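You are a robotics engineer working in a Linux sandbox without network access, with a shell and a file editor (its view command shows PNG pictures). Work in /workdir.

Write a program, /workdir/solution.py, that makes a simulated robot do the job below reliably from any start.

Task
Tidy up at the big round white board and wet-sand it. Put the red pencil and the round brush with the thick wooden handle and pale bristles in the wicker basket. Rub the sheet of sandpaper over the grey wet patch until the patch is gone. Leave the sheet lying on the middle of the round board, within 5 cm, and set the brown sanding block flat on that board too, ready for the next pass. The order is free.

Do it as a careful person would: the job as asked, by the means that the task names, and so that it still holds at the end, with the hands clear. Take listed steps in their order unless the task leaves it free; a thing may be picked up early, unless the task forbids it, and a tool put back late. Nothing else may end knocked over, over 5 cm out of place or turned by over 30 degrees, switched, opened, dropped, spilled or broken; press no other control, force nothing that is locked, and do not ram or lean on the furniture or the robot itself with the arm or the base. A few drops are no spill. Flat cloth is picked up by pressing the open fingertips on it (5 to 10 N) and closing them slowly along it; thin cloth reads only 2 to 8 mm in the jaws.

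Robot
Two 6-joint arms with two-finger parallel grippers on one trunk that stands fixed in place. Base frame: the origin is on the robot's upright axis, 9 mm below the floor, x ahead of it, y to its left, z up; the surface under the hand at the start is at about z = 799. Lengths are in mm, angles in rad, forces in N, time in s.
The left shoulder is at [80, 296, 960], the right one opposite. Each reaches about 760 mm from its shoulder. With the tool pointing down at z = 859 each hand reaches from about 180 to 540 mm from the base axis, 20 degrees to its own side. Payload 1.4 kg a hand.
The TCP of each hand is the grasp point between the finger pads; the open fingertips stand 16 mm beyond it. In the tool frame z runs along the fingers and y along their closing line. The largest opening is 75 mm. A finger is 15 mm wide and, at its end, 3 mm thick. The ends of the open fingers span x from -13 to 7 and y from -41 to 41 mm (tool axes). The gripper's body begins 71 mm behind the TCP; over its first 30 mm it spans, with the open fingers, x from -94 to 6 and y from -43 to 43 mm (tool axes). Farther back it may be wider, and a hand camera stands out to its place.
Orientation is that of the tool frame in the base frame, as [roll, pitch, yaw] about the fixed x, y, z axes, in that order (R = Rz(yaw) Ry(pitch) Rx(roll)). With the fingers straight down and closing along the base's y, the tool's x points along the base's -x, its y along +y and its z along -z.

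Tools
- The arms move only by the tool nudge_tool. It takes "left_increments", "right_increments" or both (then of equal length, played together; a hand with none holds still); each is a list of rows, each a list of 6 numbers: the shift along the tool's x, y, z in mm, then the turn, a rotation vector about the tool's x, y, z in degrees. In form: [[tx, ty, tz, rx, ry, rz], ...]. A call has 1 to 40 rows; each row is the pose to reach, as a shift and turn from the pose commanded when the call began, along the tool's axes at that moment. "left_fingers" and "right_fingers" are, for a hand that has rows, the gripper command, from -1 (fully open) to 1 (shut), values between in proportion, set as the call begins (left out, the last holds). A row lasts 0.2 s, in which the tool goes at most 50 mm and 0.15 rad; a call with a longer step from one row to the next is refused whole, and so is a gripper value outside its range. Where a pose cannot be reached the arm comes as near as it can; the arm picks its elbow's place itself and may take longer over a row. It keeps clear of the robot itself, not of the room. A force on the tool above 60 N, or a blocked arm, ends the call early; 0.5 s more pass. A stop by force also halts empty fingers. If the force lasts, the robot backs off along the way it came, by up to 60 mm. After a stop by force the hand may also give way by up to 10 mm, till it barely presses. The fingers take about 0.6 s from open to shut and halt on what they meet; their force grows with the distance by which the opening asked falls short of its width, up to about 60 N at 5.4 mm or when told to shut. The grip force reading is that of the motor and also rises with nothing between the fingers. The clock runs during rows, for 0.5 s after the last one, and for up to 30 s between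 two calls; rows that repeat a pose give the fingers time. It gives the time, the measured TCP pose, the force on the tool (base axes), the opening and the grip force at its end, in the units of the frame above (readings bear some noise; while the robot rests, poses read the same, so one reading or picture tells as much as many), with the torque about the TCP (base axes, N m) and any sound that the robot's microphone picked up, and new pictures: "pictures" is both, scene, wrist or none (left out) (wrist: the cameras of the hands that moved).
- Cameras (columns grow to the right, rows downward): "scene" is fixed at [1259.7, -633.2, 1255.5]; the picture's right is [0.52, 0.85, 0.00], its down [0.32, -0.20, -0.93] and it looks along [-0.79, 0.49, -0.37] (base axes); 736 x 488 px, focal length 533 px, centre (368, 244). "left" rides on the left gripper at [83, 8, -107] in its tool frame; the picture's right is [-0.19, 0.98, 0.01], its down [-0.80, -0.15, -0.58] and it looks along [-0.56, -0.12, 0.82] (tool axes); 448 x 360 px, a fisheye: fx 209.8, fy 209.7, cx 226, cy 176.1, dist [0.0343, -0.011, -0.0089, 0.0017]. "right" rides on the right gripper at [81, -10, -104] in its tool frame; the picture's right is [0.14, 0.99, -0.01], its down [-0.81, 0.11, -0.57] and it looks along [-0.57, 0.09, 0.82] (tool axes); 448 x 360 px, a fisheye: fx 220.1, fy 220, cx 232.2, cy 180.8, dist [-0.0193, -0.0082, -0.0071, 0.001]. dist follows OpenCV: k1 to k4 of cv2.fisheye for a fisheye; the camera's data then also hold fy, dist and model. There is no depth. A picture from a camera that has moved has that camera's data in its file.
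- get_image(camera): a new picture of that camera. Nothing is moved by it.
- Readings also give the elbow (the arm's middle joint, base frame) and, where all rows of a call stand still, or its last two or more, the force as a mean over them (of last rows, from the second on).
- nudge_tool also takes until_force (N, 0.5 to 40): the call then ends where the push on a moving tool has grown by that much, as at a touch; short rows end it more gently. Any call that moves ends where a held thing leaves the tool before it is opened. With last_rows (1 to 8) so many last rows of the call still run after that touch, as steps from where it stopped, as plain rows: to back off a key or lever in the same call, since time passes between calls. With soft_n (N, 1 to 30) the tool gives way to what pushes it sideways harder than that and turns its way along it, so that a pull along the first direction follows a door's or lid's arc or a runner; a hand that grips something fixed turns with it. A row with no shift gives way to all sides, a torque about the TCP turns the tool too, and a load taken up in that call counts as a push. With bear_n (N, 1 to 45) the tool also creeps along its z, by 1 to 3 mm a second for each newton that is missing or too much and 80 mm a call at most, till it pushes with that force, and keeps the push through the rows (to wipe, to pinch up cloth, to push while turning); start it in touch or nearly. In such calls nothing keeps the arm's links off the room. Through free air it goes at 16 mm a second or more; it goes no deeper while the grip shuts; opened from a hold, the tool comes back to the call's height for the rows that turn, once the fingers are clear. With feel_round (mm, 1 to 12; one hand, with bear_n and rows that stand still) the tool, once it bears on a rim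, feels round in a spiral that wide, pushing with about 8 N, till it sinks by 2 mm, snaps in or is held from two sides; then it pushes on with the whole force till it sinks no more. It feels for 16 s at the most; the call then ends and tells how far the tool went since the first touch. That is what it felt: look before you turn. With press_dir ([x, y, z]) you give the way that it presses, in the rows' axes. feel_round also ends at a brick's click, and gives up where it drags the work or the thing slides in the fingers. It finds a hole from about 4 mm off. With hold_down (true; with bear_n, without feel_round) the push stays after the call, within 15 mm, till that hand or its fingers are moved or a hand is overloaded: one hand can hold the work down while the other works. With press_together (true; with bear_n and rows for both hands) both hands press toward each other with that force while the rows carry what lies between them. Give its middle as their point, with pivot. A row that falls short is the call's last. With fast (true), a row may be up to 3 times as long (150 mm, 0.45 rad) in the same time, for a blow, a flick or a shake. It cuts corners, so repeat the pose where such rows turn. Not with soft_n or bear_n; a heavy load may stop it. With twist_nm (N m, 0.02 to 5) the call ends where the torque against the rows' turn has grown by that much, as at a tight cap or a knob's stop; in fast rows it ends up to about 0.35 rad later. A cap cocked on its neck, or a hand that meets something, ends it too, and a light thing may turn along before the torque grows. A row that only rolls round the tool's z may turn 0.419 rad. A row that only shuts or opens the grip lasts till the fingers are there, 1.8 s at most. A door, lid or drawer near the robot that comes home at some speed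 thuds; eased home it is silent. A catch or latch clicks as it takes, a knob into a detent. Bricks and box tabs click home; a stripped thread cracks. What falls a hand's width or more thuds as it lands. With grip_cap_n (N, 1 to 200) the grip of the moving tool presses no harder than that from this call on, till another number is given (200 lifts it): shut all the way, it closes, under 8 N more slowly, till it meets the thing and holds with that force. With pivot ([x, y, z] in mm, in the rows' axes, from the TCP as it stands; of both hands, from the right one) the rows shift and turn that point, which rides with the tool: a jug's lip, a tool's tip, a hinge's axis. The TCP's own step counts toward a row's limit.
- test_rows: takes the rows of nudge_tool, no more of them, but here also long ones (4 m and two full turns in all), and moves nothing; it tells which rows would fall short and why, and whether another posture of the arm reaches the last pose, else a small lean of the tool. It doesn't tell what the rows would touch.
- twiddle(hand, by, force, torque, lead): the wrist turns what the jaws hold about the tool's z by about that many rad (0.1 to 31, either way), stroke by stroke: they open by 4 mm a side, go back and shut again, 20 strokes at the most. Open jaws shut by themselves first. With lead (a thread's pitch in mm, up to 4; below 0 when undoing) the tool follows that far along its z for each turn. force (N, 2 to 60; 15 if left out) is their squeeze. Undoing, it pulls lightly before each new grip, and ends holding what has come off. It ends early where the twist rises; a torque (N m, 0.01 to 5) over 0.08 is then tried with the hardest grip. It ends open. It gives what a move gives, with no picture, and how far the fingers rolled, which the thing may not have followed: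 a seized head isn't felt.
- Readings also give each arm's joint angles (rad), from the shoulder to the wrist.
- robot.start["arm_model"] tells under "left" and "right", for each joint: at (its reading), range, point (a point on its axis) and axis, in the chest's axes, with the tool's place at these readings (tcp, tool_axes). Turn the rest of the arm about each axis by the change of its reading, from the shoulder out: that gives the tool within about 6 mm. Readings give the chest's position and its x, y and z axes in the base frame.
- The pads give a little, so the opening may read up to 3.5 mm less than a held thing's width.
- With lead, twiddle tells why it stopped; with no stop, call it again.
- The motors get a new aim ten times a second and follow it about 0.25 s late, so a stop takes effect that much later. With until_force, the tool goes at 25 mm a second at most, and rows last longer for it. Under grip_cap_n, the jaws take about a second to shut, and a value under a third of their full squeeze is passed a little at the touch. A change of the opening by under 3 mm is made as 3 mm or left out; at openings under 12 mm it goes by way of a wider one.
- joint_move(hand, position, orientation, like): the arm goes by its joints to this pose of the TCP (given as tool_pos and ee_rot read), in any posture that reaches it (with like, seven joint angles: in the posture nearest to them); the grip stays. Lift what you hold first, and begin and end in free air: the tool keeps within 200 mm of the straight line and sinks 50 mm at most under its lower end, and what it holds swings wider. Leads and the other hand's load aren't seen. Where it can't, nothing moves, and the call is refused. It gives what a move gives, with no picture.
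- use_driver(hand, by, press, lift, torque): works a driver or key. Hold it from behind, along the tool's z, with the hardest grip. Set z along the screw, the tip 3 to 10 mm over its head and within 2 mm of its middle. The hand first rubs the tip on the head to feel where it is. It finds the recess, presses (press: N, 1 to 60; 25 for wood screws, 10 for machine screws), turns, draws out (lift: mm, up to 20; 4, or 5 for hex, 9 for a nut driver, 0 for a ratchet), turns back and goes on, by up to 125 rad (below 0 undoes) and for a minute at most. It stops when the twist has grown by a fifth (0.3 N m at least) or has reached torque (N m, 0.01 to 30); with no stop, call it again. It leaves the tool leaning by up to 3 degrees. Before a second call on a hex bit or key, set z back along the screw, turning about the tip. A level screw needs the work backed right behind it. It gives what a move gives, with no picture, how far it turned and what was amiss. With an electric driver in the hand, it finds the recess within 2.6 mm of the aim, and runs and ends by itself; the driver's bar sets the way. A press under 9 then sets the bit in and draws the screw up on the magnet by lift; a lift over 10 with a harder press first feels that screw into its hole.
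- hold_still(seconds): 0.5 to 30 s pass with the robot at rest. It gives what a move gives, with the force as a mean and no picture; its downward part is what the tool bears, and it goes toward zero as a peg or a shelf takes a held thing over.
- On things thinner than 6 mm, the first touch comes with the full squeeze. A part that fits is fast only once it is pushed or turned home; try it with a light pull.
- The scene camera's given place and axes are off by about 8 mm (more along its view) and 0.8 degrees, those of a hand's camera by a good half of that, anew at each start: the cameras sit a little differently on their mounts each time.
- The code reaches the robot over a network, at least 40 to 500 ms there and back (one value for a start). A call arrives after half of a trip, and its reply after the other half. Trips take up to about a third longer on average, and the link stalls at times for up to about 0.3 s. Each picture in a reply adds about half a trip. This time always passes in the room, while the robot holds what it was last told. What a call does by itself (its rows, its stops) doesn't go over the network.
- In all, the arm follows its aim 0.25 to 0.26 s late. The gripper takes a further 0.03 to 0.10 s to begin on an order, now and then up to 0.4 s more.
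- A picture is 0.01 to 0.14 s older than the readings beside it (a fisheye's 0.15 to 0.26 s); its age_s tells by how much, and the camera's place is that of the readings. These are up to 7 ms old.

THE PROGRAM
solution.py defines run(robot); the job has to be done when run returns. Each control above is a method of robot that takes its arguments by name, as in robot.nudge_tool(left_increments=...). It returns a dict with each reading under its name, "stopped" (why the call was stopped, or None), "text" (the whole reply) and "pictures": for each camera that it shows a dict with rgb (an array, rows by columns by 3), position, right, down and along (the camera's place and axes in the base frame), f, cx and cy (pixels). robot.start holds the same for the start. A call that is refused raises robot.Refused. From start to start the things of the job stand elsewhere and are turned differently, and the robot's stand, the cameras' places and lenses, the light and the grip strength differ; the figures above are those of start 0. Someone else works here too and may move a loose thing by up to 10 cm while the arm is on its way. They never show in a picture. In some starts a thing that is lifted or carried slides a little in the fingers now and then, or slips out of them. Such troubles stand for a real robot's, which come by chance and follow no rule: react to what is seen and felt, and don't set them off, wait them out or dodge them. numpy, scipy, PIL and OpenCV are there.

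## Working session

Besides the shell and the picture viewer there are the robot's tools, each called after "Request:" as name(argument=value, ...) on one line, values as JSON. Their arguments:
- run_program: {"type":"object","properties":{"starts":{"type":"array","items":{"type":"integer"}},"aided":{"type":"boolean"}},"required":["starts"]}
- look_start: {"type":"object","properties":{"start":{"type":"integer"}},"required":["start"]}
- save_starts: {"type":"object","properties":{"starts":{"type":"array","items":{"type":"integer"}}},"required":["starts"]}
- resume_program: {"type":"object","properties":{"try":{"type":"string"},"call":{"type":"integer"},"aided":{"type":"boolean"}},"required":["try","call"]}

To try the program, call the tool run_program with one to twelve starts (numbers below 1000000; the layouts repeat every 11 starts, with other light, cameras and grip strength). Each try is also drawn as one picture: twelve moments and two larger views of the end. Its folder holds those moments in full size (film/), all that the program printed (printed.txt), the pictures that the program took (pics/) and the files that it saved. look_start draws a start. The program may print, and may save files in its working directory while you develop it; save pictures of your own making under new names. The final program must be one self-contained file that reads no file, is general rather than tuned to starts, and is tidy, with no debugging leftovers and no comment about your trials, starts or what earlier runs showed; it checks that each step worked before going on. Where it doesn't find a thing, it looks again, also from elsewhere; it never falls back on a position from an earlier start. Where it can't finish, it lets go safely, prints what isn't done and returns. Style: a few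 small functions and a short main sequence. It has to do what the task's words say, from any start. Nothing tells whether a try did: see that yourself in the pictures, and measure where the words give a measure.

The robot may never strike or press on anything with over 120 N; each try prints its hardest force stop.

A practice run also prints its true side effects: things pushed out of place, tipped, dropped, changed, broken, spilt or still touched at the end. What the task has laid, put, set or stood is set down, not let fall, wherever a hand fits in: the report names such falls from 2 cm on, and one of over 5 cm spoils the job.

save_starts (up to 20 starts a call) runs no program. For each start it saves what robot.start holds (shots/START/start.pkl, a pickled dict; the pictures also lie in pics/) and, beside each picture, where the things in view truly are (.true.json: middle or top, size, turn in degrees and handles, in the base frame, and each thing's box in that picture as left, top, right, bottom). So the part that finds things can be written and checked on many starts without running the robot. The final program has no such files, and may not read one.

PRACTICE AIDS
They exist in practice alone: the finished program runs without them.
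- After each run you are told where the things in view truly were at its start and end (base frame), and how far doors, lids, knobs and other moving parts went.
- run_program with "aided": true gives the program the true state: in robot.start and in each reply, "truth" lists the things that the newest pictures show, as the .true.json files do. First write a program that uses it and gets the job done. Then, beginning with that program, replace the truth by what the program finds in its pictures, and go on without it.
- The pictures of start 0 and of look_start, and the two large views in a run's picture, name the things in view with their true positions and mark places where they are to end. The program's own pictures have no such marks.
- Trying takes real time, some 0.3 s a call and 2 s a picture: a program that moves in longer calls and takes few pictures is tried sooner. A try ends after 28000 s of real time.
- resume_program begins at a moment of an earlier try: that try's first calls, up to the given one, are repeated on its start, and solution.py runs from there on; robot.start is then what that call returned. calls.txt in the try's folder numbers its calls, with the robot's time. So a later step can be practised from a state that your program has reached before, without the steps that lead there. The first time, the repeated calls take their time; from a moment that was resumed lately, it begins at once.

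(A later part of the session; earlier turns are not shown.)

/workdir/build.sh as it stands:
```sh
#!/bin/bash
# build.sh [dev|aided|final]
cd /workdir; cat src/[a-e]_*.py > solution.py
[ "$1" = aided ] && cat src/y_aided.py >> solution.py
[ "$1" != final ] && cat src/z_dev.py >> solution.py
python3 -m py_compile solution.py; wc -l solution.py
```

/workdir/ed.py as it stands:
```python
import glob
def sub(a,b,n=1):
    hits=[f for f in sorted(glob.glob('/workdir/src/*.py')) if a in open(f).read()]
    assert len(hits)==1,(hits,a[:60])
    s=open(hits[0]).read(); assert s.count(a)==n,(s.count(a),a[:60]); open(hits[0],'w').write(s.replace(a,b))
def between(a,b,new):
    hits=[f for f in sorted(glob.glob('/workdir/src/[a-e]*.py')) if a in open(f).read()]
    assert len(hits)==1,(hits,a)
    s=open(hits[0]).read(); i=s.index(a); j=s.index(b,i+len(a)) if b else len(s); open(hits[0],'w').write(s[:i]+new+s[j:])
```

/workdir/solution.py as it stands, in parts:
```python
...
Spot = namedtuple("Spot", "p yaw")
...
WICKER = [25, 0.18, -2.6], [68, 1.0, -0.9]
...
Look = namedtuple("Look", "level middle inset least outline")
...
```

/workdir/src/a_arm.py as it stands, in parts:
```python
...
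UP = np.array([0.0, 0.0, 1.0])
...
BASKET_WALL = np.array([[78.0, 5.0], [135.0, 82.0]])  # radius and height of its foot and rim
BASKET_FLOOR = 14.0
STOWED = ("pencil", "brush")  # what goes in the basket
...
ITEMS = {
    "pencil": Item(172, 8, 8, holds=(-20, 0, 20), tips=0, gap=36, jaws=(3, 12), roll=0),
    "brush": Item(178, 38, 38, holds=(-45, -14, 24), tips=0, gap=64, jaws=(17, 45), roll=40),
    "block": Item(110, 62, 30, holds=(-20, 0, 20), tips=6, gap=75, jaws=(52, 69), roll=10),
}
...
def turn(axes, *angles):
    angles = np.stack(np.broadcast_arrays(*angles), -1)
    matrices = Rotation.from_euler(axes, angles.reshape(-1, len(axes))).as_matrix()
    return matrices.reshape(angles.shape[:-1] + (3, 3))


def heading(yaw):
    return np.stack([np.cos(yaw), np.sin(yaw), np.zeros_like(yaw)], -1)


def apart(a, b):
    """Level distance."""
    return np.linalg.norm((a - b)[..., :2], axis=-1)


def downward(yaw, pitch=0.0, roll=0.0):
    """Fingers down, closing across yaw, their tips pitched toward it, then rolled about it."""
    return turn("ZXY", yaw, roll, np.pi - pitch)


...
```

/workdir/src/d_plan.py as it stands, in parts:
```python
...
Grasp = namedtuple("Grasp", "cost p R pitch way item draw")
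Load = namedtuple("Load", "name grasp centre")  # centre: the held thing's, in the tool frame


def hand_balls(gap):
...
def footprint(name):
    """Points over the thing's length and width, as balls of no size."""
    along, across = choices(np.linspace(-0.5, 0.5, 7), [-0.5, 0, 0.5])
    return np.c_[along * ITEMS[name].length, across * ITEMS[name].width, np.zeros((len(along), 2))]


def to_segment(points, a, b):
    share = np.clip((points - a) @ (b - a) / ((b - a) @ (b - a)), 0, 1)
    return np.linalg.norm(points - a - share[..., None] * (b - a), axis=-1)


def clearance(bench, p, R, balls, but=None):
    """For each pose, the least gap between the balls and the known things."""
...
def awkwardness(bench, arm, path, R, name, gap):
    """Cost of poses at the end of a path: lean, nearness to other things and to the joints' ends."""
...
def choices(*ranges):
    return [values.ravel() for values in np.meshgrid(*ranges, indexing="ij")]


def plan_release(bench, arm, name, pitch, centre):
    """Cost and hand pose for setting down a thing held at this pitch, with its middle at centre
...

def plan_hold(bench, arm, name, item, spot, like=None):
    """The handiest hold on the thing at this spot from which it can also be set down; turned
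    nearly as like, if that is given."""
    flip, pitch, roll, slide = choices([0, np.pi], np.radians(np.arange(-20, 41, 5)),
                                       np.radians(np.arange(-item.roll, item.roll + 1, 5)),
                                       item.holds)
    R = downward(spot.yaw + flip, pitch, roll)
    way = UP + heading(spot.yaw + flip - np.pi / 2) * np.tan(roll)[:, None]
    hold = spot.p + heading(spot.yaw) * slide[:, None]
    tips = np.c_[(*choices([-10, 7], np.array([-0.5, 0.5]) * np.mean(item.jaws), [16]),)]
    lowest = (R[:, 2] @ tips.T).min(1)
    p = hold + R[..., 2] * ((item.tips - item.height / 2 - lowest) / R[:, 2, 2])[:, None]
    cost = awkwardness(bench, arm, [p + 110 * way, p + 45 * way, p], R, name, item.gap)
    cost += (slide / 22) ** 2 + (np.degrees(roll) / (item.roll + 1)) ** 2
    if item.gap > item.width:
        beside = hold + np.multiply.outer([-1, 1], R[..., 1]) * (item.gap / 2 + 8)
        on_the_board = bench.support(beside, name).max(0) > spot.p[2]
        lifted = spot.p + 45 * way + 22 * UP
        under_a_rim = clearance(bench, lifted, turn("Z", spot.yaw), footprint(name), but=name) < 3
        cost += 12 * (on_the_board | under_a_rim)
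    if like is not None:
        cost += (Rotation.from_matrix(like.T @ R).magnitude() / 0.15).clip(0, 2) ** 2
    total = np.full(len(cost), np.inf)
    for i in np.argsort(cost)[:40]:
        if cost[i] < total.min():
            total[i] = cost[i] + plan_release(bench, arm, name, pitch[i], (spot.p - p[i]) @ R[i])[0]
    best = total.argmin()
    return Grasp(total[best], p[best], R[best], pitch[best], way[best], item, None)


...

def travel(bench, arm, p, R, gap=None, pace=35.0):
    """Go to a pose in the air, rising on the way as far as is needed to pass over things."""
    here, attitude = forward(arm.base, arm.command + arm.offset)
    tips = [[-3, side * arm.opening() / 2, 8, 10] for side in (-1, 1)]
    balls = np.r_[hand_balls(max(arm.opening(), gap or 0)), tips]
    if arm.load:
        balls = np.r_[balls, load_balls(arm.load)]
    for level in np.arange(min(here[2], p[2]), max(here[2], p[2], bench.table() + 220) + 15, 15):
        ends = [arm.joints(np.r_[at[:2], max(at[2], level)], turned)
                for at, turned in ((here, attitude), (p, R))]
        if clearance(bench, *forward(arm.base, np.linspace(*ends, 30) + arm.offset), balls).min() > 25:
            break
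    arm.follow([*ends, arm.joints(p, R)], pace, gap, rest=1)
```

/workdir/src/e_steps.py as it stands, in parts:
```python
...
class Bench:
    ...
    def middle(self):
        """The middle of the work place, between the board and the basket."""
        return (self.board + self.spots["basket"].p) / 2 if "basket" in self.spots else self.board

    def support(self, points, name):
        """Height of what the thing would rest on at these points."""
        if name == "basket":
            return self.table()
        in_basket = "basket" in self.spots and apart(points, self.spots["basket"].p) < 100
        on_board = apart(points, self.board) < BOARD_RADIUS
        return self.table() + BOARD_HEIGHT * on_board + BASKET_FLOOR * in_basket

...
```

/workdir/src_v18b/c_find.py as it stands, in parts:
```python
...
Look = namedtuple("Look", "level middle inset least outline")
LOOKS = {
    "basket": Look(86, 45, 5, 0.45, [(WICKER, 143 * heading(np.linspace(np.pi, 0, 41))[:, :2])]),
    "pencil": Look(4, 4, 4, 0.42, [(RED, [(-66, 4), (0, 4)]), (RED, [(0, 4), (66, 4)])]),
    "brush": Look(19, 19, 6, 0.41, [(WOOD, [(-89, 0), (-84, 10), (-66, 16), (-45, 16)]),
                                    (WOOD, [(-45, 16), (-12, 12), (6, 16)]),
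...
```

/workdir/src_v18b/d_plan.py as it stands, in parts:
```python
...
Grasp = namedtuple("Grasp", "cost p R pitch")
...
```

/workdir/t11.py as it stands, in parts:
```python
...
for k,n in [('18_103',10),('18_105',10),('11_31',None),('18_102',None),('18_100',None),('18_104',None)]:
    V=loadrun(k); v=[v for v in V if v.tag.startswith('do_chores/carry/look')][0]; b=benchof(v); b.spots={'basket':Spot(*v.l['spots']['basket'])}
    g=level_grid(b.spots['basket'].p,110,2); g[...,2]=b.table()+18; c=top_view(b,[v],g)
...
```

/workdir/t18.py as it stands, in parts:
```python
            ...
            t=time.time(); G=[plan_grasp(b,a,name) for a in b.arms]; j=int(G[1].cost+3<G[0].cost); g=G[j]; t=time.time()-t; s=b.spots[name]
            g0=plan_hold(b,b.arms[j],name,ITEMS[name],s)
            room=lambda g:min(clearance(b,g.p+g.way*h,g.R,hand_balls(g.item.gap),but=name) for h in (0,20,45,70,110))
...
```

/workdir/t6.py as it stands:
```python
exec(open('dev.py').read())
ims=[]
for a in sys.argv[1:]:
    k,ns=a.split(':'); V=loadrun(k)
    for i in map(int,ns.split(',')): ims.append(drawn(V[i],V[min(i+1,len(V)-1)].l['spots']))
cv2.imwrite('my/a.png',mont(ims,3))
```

```bash
cd /workdir; cat > /tmp/e.py <<'EOF'
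import sys; sys.path.insert(0,'/workdir')
from ed import *
between('def plan_hold','def travel','''def best_holds(bench, arm, name, item, spot, like=None):
    """The handiest holds on the thing at this spot, best first; turned nearly as like, if given."""
    flip, pitch, roll, slide = choices([0, np.pi], np.radians(np.arange(-20, 41, 5)),
                                       np.radians(np.arange(-item.roll, item.roll + 1, 5)),
                                       item.holds)
    R = downward(spot.yaw + flip, pitch, roll)
    aside = heading(spot.yaw + flip - np.pi / 2) * np.tan(roll)[:, None]
    hold, way = spot.p + heading(spot.yaw) * slide[:, None], UP + aside
    tips = np.c_[(*choices([-10, 7], np.array([-0.5, 0.5]) * np.mean(item.jaws), [16]),)]
    lowest = (R[:, 2] @ tips.T).min(1)
    p = hold + R[..., 2] * ((item.tips - item.height / 2 - lowest) / R[:, 2, 2])[:, None]
    cost = awkwardness(bench, arm, [p + 110 * way, p + 45 * way, p], R, name, item.gap)
    cost += (slide / 22) ** 2 + (np.degrees(roll) / (item.roll + 1)) ** 2
    if item.gap > item.width:
        fingers = hold + np.multiply.outer([-1, 1], R[..., 1]) * (item.gap / 2 + 8)
        on_the_board = bench.support(fingers, name).max(0) > spot.p[2]
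        cost += 12 * on_the_board + (overhang(bench, item, spot.p + 45 * aside, spot.yaw) / 6) ** 2
    if like is not None:
        cost += (Rotation.from_matrix(like.T @ R).magnitude() / 0.15).clip(0, 2) ** 2
    return [Grasp(cost[i], p[i], R[i], pitch[i], way[i], item, None) for i in np.argsort(cost)[:40]]


def overhang(bench, item, p, yaw):
    """How far the basket's rim stands out over a thing that lies there."""
    if "basket" not in bench.spots:
        return 0
    half = heading(yaw) * (item.length - item.width) / 2
    gap = to_segment((bench.spots["basket"].p - p) * [1, 1, 0], -half, half) - item.width / 2
    return np.maximum(BASKET_RADIUS - gap, 0)


def plan_draw(bench, arm, name, like):
    """Holds on the thing's back, each with a free place nearby to draw it to."""
    item, (p, yaw) = ITEMS[name], bench.spot(name)
    on_top = item._replace(tips=item.height - 6, gap=item.width / 2, jaws=item.width / 2, roll=20)
    hold = best_holds(bench, arm, name, on_top, Spot(p, yaw), like)[0]
    for length, bearing in zip(*choices([40, 70], np.radians(np.arange(0, 360, 20)))):
        there = p + length * heading(bearing)
        outward = apart(there, bench.middle()) - apart(p, bench.middle())
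        if clearance(bench, there, turn("Z", yaw), footprint(name), but=name) > 3:
            then = best_holds(bench, arm, name, item, Spot(there, yaw))[0]
            yield hold._replace(cost=CRAMPED + hold.cost + then.cost + outward / 40, draw=there - p)


def plan_grasp(bench, arm, name, like=None):
    """The handiest grasp from which the thing can also be set down or, where it lies cramped, a
    hold by which to draw it into the open."""
    spot, plans = bench.spot(name), []
    for hold in best_holds(bench, arm, name, ITEMS[name], spot, like):
        if all(plan.cost > hold.cost for plan in plans):
            release = plan_release(bench, arm, name, hold.pitch, (spot.p - hold.p) @ hold.R)
            plans.append(hold._replace(cost=hold.cost + release[0]))
    if all(plan.cost > CRAMPED for plan in plans):
        plans += plan_draw(bench, arm, name, like)
    return min(plans, key=lambda plan: plan.cost)


''')
sub('''Load = namedtuple("Load", "name grasp centre")  # centre: the held thing's, in the tool frame
''','''Load = namedtuple("Load", "name grasp centre")  # centre: the held thing's, in the tool frame
CRAMPED = 9  # the cost of a grasp from which on it may pay to draw the thing elsewhere first
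''')
sub('BASKET_FLOOR = 14.0','BASKET_RADIUS, BASKET_FLOOR = 143.0, 14.0')
sub('''    "basket": Look(86, 45, 5, 0.45, [(WICKER, 143 * heading(np.linspace(np.pi, 0, 41))[:, :2])]),''','''    "basket": Look(86, 45, 5, 0.45, [(WICKER, BASKET_RADIUS * HALF_CIRCLE)]),''')
sub('''LOOKS = {''','''HALF_CIRCLE = heading(np.linspace(np.pi, 0, 41))[:, :2]
LOOKS = {''')
sub('"brush": Look(19, 19, 6, 0.41,','"brush": Look(19, 19, 6, 0.42,')
EOF
python3 /tmp/e.py; sed -i 's/g0=plan_hold(b,b.arms\[j\],name,ITEMS\[name\],s)/g0=best_holds(b,b.arms[j],name,ITEMS[name],s)[0]/' t18.py; time python3 t18.py 6 | sed -n '15,$p'
```

```text
[]
brush unmoved
[[   0.     1.     7.     3.2    7.1    3.2   20.     5.     0.     0.   202.6  167.6  351.3  556.5   53.7    0.5]
 [   0.     0.     0.7   17.     0.9   17.     0.    10.     0.     0.   221.2  241.1  293.1  516.7 -452.2    0.6]
 [   0.     1.     3.6   11.5    3.9   11.5   25.   -10.     0.     0.   266.9  182.   333.2  622.1   13.3    0.1]
 [   0.     0.     1.7   19.4    2.    19.4   10.    10.     0.     0.   250.   156.2  351.   543.4  -32.1    0.1]
 [   0.     0.     1.7   17.4    2.4   17.4   15.    15.     0.     0.   258.7  160.9  344.9  568.5  -25.1    0.1]
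 [   0.     0.     4.4   11.5    8.1   15.3   10.    25.     0.     0.   215.   134.9  372.6  608.9  -35.1    0.5]
 [   0.     1.     4.8    7.7    4.8    7.7   25.     0.     0.     0.   233.5  130.8  383.8  585.8   58.1    0.2]
 [   0.     0.     2.5   17.4    3.2   17.4   15.    15.     0.     0.   259.   175.9  331.5  555.2   16.7    0.1]
 [   0.     0.     0.4   22.     0.4   22.     0.     0.     0.     0.   271.3  175.5  331.4  565.5 -242.8    0.4]
 [   0.     1.     2.3   12.     2.4   10.8   20.     0.     0.     0.   236.3  166.   346.6  617.2   99.7    0.4]
 [   0.     0.     1.5   14.8    2.4   14.8   10.    15.     0.     0.   234.9  164.3  346.6  560.7  -37.2    0.1]]
moved 55 10
[[  1.   0. 127. -16.  23.   4.  10.  40.  35. -61. 155. 135. 418. 535. 121.   1.]
 [  5.   1.  43. -19.  17.   3.   5.  10.  12. -69. 185. 100. 432. 568. 134.   1.]
 [  2.   0.  12.   3.  15.   6.  35.  30.   0.   0. 340. 185. 341. 698.  -3.   1.]
 [  3.   0.  28.  -2.  14.  12.   0.  25.  12. -69. 158. 141. 422. 488.  51.   1.]
 [  3.   0.  62. -11.  21.  13.   5.  35.  35. -61. 150. 134. 413. 563.  19.   1.]
 [  5.   0.  29.  -4.  14.  13.   0.  35.  12. -69. 165. 144. 388. 567.  -7.   1.]
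 [  4.   0.  11.  16.  12.  25.  10.  15.  31. -26. 201. 199. 347. 518.  29.   1.]
 [  1.   1.   9.  -1.  13.   9.   5.  20.  -7. -39. 175. 189. 359. 555. 115.   1.]
 [  4.   0.  10.   9.  13.   9.  10.  35.   0.   0. 172. 203. 351. 544. 106.   1.]
 [  5.   0.  18.  -1.  14.  20.   5.  35. -12. -69. 185. 100. 440. 562.  60.   1.]]
block unmoved
[[   0.     0.     1.7   16.3    2.5   11.7   10.    10.     0.     0.   209.8  385.4  312.5  345.1  -43.7    0.9]
 [   0.     0.     1.4   15.4    2.    15.4   10.    10.     0.     0.   211.6  389.8  327.8  333.5 -445.1    0.3]
 [   0.     0.     0.1   15.7    0.4   15.7    0.     0.     0.     0.   223.9  388.3  319.1  378.3  -48.3    0.8]
 [   0.     0.     0.    20.7    0.4   20.7    0.     0.     0.     0.   232.8  407.5  331.4  263.   -94.9    0.8]
 [   0.     0.     0.9   12.2    1.3   12.2    5.     5.     0.     0.   214.4  382.7  312.5  318.3  -80.2    0.8]
 [   0.     0.     2.4   13.9    3.    13.9   10.    10.     0.     0.   201.6  388.6  315.1  342.2 -108.6    0.7]
 [   0.     0.     0.8   20.4    1.5   13.     5.    10.     0.     0.   231.9  412.1  356.3  301.   -30.1    0.8]
 [   0.     0.     1.8   12.8    2.3   11.    10.     5.     0.     0.   204.7  395.3  305.3  308.8  -51.6    0.7]
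 [   0.     0.     1.1   12.     1.5   16.8   10.     0.     0.     0.   212.7  372.9  325.2  313.5 -255.2    0.4]
 [   0.     0.     0.9   15.3    1.9   15.3    5.    15.     0.     0.   220.   409.3  323.6  359.7    2.6    0.8]
 [   0.     0.     0.    17.9    0.4   17.9    0.     0.     0.     0.   229.7  390.1  301.7  316.6  -98.1    0.7]]
moved 55 11
[[   1.    0.   65.  -10.   14.   13.   20.    5.  -35.  -61.  164.  295.  317.  424.    2.    0.]
 [   2.    0.    8.   14.   10.   19.   10.   15.   35.  -61.  171.  383.  370.  316.    6.    1.]
 [   5.    0.   25.   -3.   13.   14.   20.    5.  -35.  -61.  165.  307.  318.  412.   -1.    0.]
 [   1.    0.   25.   -3.   11.   17.   10.    0.   66.  -24.  184.  304.  309.  426. -437.    0.]
 [   5.    0.   77.  -11.   11.   12.   15.    5.  -54.  -45.  171.  305.  323.  417. -423.    0.]
 [   2.    0.   79.  -14.   12.   12.   20.   15.   12.  -69.  156.  331.  365.  316.  -30.    0.]
 [   3.    0.   34.   -5.   10.   13.   15.  -10.   66.  -24.  168.  304.  329.  384.  -37.    1.]
 [   2.    0.   65.  -10.   11.   15.   15.   -5.  -54.  -45.  173.  328.  308.  368.  -18.    0.]
 [   2.    0.   12.    6.   11.   13.   10.   15.   12.  -69.  165.  363.  354.  380.   55.    0.]
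 [   4.    0.   11.    9.   11.   15.   10.   15.   35.  -61.  166.  370.  359.  371.   55.    1.]
 [   4.    0.   15.   -0.    9.   16.   10.    0.    7.  -39.  183.  343.  326.  348.  -59.    0.]]
real	1m24.283s
user	1m21.961s
sys	0m2.258s
```

```bash
cd /workdir; bash build.sh dev; echo 'del CHORES["patch"]' >> solution.py
```

```text
1170 solution.py
```

Request:
resume_program(try="018_start106", call=155)

```text
start 106: the program ran to its end; ended at 399 s after 79 calls; force stops 0; side effects: none; picture: runs/019_start106/film.png
truly, at the start (base frame, mm): pencil middle [504.0, -128.0, 825.0], turned 24.0 degrees; wicker basket middle [348.0, 150.0, 842.0], turned -12.0 degrees; round wax brush middle [572.0, 26.0, 815.0], turned -97.0 degrees; 220-grit sandpaper middle [387.0, -343.0, 822.0], its own corners [[452.0, -407.0, 822.0], [437.0, -268.0, 822.0], [323.0, -280.0, 822.0], [337.0, -419.0, 822.0]], 100% lying open; round board middle [499.0, -306.0, 809.0], turned 92.0 degrees; sanding block middle [329.0, -52.0, 812.0], turned -173.0 degrees; wood primer tin lid middle [450.0, 376.0, 897.0], turned 50.0 degrees; wood primer tin middle [450.0, 376.0, 846.0], turned 50.0 degrees; wax tin middle [388.0, 408.0, 929.0], turned 84.0 degrees; wax tin lid middle [388.0, 408.0, 961.0], turned 84.0 degrees; spray bottle middle [651.0, 175.0, 873.0], turned 92.0 degrees; top coat tin middle [365.0, 443.0, 846.0], turned 72.0 degrees; spray head middle [660.0, 175.0, 960.0], turned 92.0 degrees; teal paint jar lid middle [530.0, 509.0, 853.0], turned 81.0 degrees; teal paint jar middle [530.0, 509.0, 827.0], turned 81.0 degrees; spray trigger middle [686.0, 176.0, 940.0], turned to -0.0 degrees (shut 0.0, open 18.0)
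truly, at the end (base frame, mm): pencil middle [351.0, 152.0, 825.0], turned -41.0 degrees; wicker basket middle [348.0, 149.0, 842.0], turned -12.0 degrees; round wax brush middle [354.0, 145.0, 839.0], turned -149.0 degrees; 220-grit sandpaper middle [477.0, -307.0, 822.0], its own corners [[568.0, -310.0, 822.0], [462.0, -217.0, 822.0], [387.0, -304.0, 822.0], [492.0, -396.0, 822.0]], 100% lying open; round board middle [499.0, -306.0, 809.0], turned 92.0 degrees; sanding block middle [570.0, -434.0, 837.0], turned -151.0 degrees; wax tin lid middle [388.0, 408.0, 961.0], turned 84.0 degrees; wax tin middle [388.0, 408.0, 929.0], turned 84.0 degrees; top coat tin lid middle [365.0, 443.0, 897.0], turned 72.0 degrees; dark wax jar lid middle [354.0, 536.0, 864.0], turned -126.0 degrees; wood primer tin lid middle [450.0, 376.0, 897.0], turned 50.0 degrees; top coat tin middle [365.0, 443.0, 846.0], turned 72.0 degrees; dark wax jar middle [354.0, 536.0, 832.0], turned -126.0 degrees; wood primer tin middle [450.0, 376.0, 846.0], turned 50.0 degrees; teal paint jar lid middle [530.0, 509.0, 853.0], turned 81.0 degrees; teal paint jar middle [530.0, 509.0, 827.0], turned 81.0 degrees
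truly, parts that move: spray trigger turns from 0 (shut) to 18 (open) degrees: -0 at the start, -0 to -0 on the way, -0 at the end; dryer heat switch slides from 0 (shut) to 14 (open) mm: 14 at the start, 14 to 14 on the way, 14 at the end; dryer speed switch slides from 0 (shut) to 14 (open) mm: 0 at the start, 0 to 0 on the way, 0 at the end
Done: put the pencil in the basket
Done: put the round brush in the basket
Done: leave the sheet on the middle of the board
Done: set the sanding block on the board
```

```bash
cd /workdir; grep -v "sweep\|fit_rim\|snap" runs/019_start106/out.txt | cut -c1-170 | sed 's/do_chores\/carry\///' | head -60; python3 t6.py 19_106:7,8,9,10
```

```text
  r clear_hands/rise t280 [ 305.2  -41.6 1021.7] e [ 0.8  0.8 -7.3] F [-2.3, -3.0, -2.8] w 74.8 
  r survey/park t284 [ 291.6 -424.6 1045.3] e [ 3.3  0.2 -3.7] F [4.2, -1.7, 2.8] w 74.8 
  l survey/park t293 [ 288.7  424.4 1049.2] e [ 0.4 -0.2  0.2] F [1.4, -1.1, 0.0] w 75.0 
# rough_board [ 500.1 -308.1  824. ]
# lens_error [ 0.2  0.5 -4.9]
# lens_error [-4.7 -1.1  8.6]
# search basket v2 reach 700 fit 0.68 [334.  151.6 837.4] -5 from centre [-144.1  456.6]
# search sheet v2 reach 520 fit 0.75 [ 459.4 -305.4  817.4] 139 from centre [  53.4 -228.8]
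# search pencil v2 reach 70 fit 0.57 [348.  146.3 810.4] 143 from centre [14.1 -5.3]
# search brush v2 reach 70 fit 0.61 [342.  142.5 825.4] 210 from centre [ 8.1 -9.2]
# search block v2 reach 520 fit 0.63 [357.6  -2.3 807.4] 6 from centre [-48.4  74.4]
# find_bottle Spot(p=array([633. , 175.1, 907.4]), yaw=0.0)
# find_patch None
  r fetch/home_in/travel t316 [419.4 -50.5 956.1] e [11.9  3.5 -5.8] F [-9.1, -2.8, -3.0] w 74.8 
# search block v7 reach 140 fit 0.67 [361.    1.2 807.4] 5 from centre [3.4 3.4]
  r fetch/home_in t319 [392.1 -17.1 866.5] e [ 0.5  0.9 -0.2] F [1.3, 0.7, 1.2] w 31.1 
# search block v8 reach 140 fit 0.58 [361.   -0.1 807.4] 4 from centre [ 0.  -1.2]
# home_in block right cost 14.0 [390.6  -9.5 838.7] zaxis [-16.   17.8 -51.7] pitch -15 draw [-35.  -60.6   0. ]
  r fetch/draw_out/settle t321 [390.  -18.1 856.3] e [-1.1 -0.6 -4.7] F [2.5, 1.2, 0.8] w 31.1 
  r fetch/draw_out/sink t322 [391.2 -15.5 855.1] e [-0.2 -0.7 -0.7] F [-2.2, -1.4, 0.8] w 31.1 
  r fetch/draw_out/sink t323 [391.4 -13.2 851.4] e [ 0.2 -0.2  0.7] F [-5.5, -3.2, 1.0] w 31.1 
  r fetch/draw_out/sink t323 [391.6 -11.9 849.8] e [ 0.8 -0.4  4.1] F [0.0, -0.5, 3.5] w 31.1 
  r fetch/draw_out/sink t324 [392.1 -11.6 849.4] e [ 1.7 -1.2  8.7] F [2.2, -0.6, 5.5] w 30.9 
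  r fetch/draw_out/sink t325 [391.9 -11.1 848.8] e [ 2.1 -1.8 13.2] F [6.7, 1.1, 7.8] w 30.9 
  r fetch/draw_out/sink t326 [390.8 -10.1 848.3] e [ 0.9 -0.9 17.5] F [8.6, 1.2, 9.5] w 30.9 
  r fetch/draw_out/drag t328 [346.9 -72.5 839. ] e [-10.    1.8  -1.3] F [4.7, 2.8, 1.7] w 31.2 
  r fetch/draw_out t330 [345.8 -93.  888. ] e [ -2.7   1.4 -11.3] F [4.7, 2.4, -1.3] w 31.1 
  r fetch/home_in/travel t332 [319.  -72.6 939.1] e [-1.6  0.8 -8.3] F [3.4, 1.0, 1.0] w 75.0 
# search block v9 reach 140 fit 0.67 [316.  -41.  807.4] 7 from centre [-10.   19.7]
  r fetch/home_in t335 [294.8 -55.2 860.1] e [-0.4 -0.9 -6.8] F [3.7, 2.0, 0.8] w 75.0 
# search block v10 reach 140 fit 0.65 [316.6 -36.3 807.4] 9 from centre [0.6 4.7]
# home_in block right cost 5.9 [293.7 -42.3 820.7] zaxis [ 13.1  11.7 -54.2] pitch 15 draw None
  r fetch/pick/settle t337 [292.6 -49.6 850.6] e [-2.  -0.7 -7.8] F [3.9, 2.4, -0.6] w 75.0 
  r fetch/pick/settle t338 [292.7 -49.7 850.4] e [-3.6 -1.4 -8. ] F [1.2, 0.8, -0.8] w 75.0 
  r fetch/pick/sink t339 [295.5 -46.5 850.4] e [-1.3 -0.1 -2.7] F [-1.0, -0.6, 1.9] w 75.0 
  r fetch/pick/sink t340 [296.8 -44.3 847. ] e [ 0.4  1.6 -0.9] F [1.1, 0.5, 1.6] w 75.0 
  r fetch/pick/sink t340 [295.2 -45.2 841.5] e [-0.1  0.8 -1.5] F [0.8, -0.4, 2.5] w 75.0 
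  r fetch/pick/sink t341 [294.1 -45.3 836.6] e [-0.6  0.2 -1.4] F [1.0, -0.6, 2.4] w 75.0 
  r fetch/pick/sink t342 [294.1 -44.1 831.1] e [-0.5  0.5 -1.9] F [0.4, 0.0, 1.9] w 75.0 
  r fetch/pick/sink t343 [294.4 -42.8 827.1] e [-0.   0.9 -0.9] F [0.6, -0.6, 2.3] w 75.0 
  r fetch/pick/sink t344 [293.9 -42.5 821.6] e [-0.2  0.5 -1.4] F [0.6, 0.7, 1.2] w 75.0 
  r fetch/pick/grip t345 [293.9 -42.2 821.7] e [-0.2  0.8 -1.3] F [-0.5, -0.1, 3.8] w 64.4 
  r fetch/pick t347 [289.1 -53.1 853. ] e [ -5.7  -2.8 -13.2] F [-2.9, -0.9, -3.4] w 63.4 
  r deliver/travel t353 [ 530.3 -446.3  885.4] e [ -2.2   0.3 -11.8] F [5.5, -2.7, 1.0] w 63.2 
# search sheet v11 reach 140 fit 0.72 [ 458.8 -302.6  817.4] 139 from centre [-0.6  2.8]
  r deliver/set_down t356 [ 530.  -448.1  859.2] e [ -2.4  -1.6 -13.1] F [10.3, -3.4, 0.3] w 63.3 
  r deliver/set_down/sink t357 [ 529.5 -447.3  853.6] e [ -3.9  -1.4 -13.8] F [-3.4, 0.8, -2.2] w 63.4 
  r deliver/set_down/sink t358 [ 531.6 -446.9  853.1] e [-3.2 -1.3 -9.1] F [1.4, -0.8, -0.1] w 63.2 
  r deliver/set_down/sink t358 [ 532.9 -446.8  849.7] e [-2.4 -1.3 -7.3] F [-1.8, 0.3, -0.5] w 63.3 
  r deliver/set_down/sink t359 [ 533.9 -446.7  848.3] e [-1.3 -1.2 -3.6] F [2.4, -0.7, 1.2] w 63.2 
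  r deliver/set_down/sink t360 [ 533.6 -446.8  846.4] e [-1.2 -1.4 -0.3] F [5.2, -2.4, 3.6] w 62.7 
  r deliver/set_down/sink t361 [ 533.8 -447.   845.3] e [-0.7 -1.6  3.6] F [5.6, -2.9, 4.9] w 62.0 
  r deliver/set_down/sink t362 [ 533.8 -447.1  844.9] e [-0.3 -1.9  8.2] F [8.9, -3.9, 6.8] w 62.0 
  r deliver/set_down/sink t363 [ 533.3 -447.1  844.4] e [-0.4 -2.1 12.9] F [8.7, -3.9, 8.0] w 61.9 
  r deliver/set_down/sink t364 [ 533.2 -447.1  843.9] e [-0.6 -2.1 17.4] F [3.6, -1.2, 9.4] w 61.9 
  r deliver/set_down/let_go t365 [ 532.9 -447.3  845. ] e [ 2.2 -1.1  5.5] F [3.6, -1.0, 3.3] w 61.9 
  r deliver/set_down/let_go/grip t367 [ 531.  -446.5  841.4] e [ 0.4 -0.3  1.6] F [-3.1, 1.3, 0.5] w 74.9 
  r deliver/set_down/let_go t368 [ 528.5 -445.   870.4] e [-1.8  1.3 -9.9] F [-8.2, 2.5, -2.9] w 74.9 
  r deliver/set_down/let_go/rise t370 [ 521.1 -441.1  940.9] e [  0.5   2.1 -19.7] F [-3.5, 1.2, -1.9] w 74.9 
# search block v12 reach 140 fit 0.72 [ 553.3 -433.3  832.4] 30 from centre [0.3 1.6]
```

View /workdir/my/a.png

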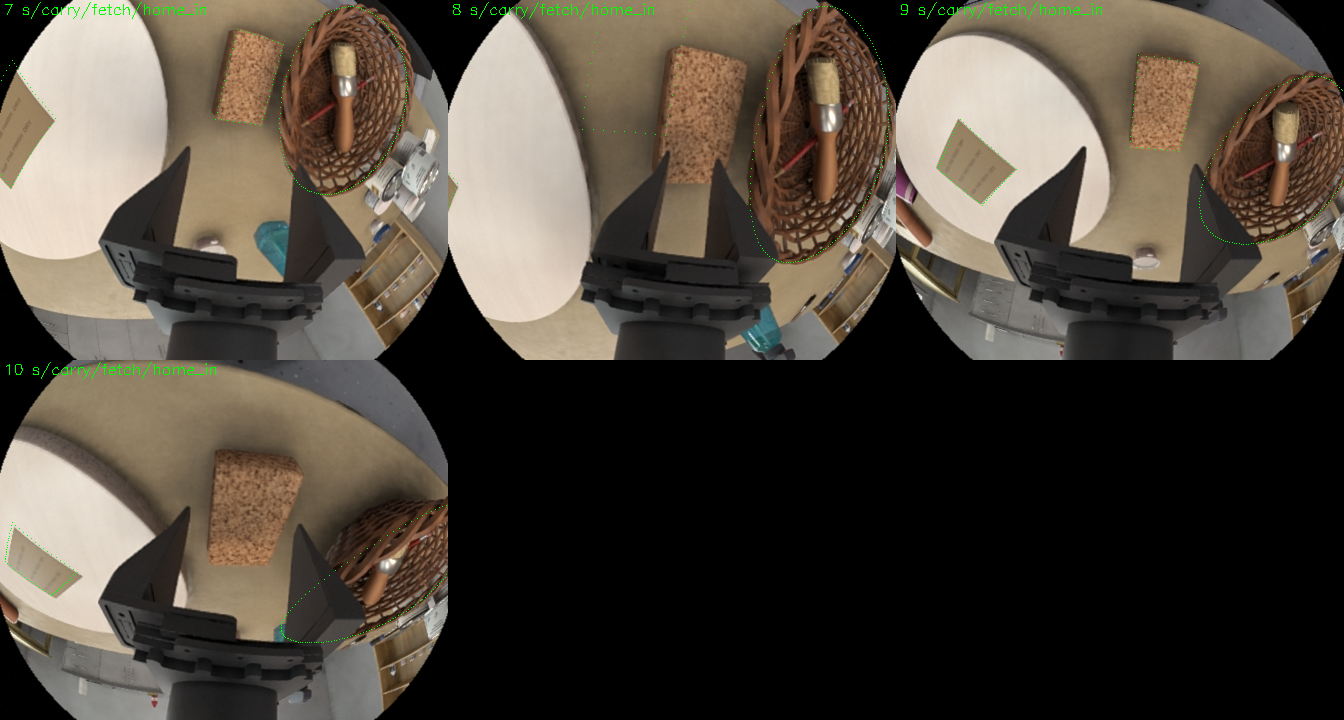

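```bash
cd /workdir; python3 - <<'EOF'
from ed import *
sub("gap=item.width / 2, jaws=item.width / 2, roll=20)","gap=18, jaws=18, roll=20)")
EOF
bash build.sh dev; cp solution.py sol_v20.py
```

```text
1170 solution.py
```

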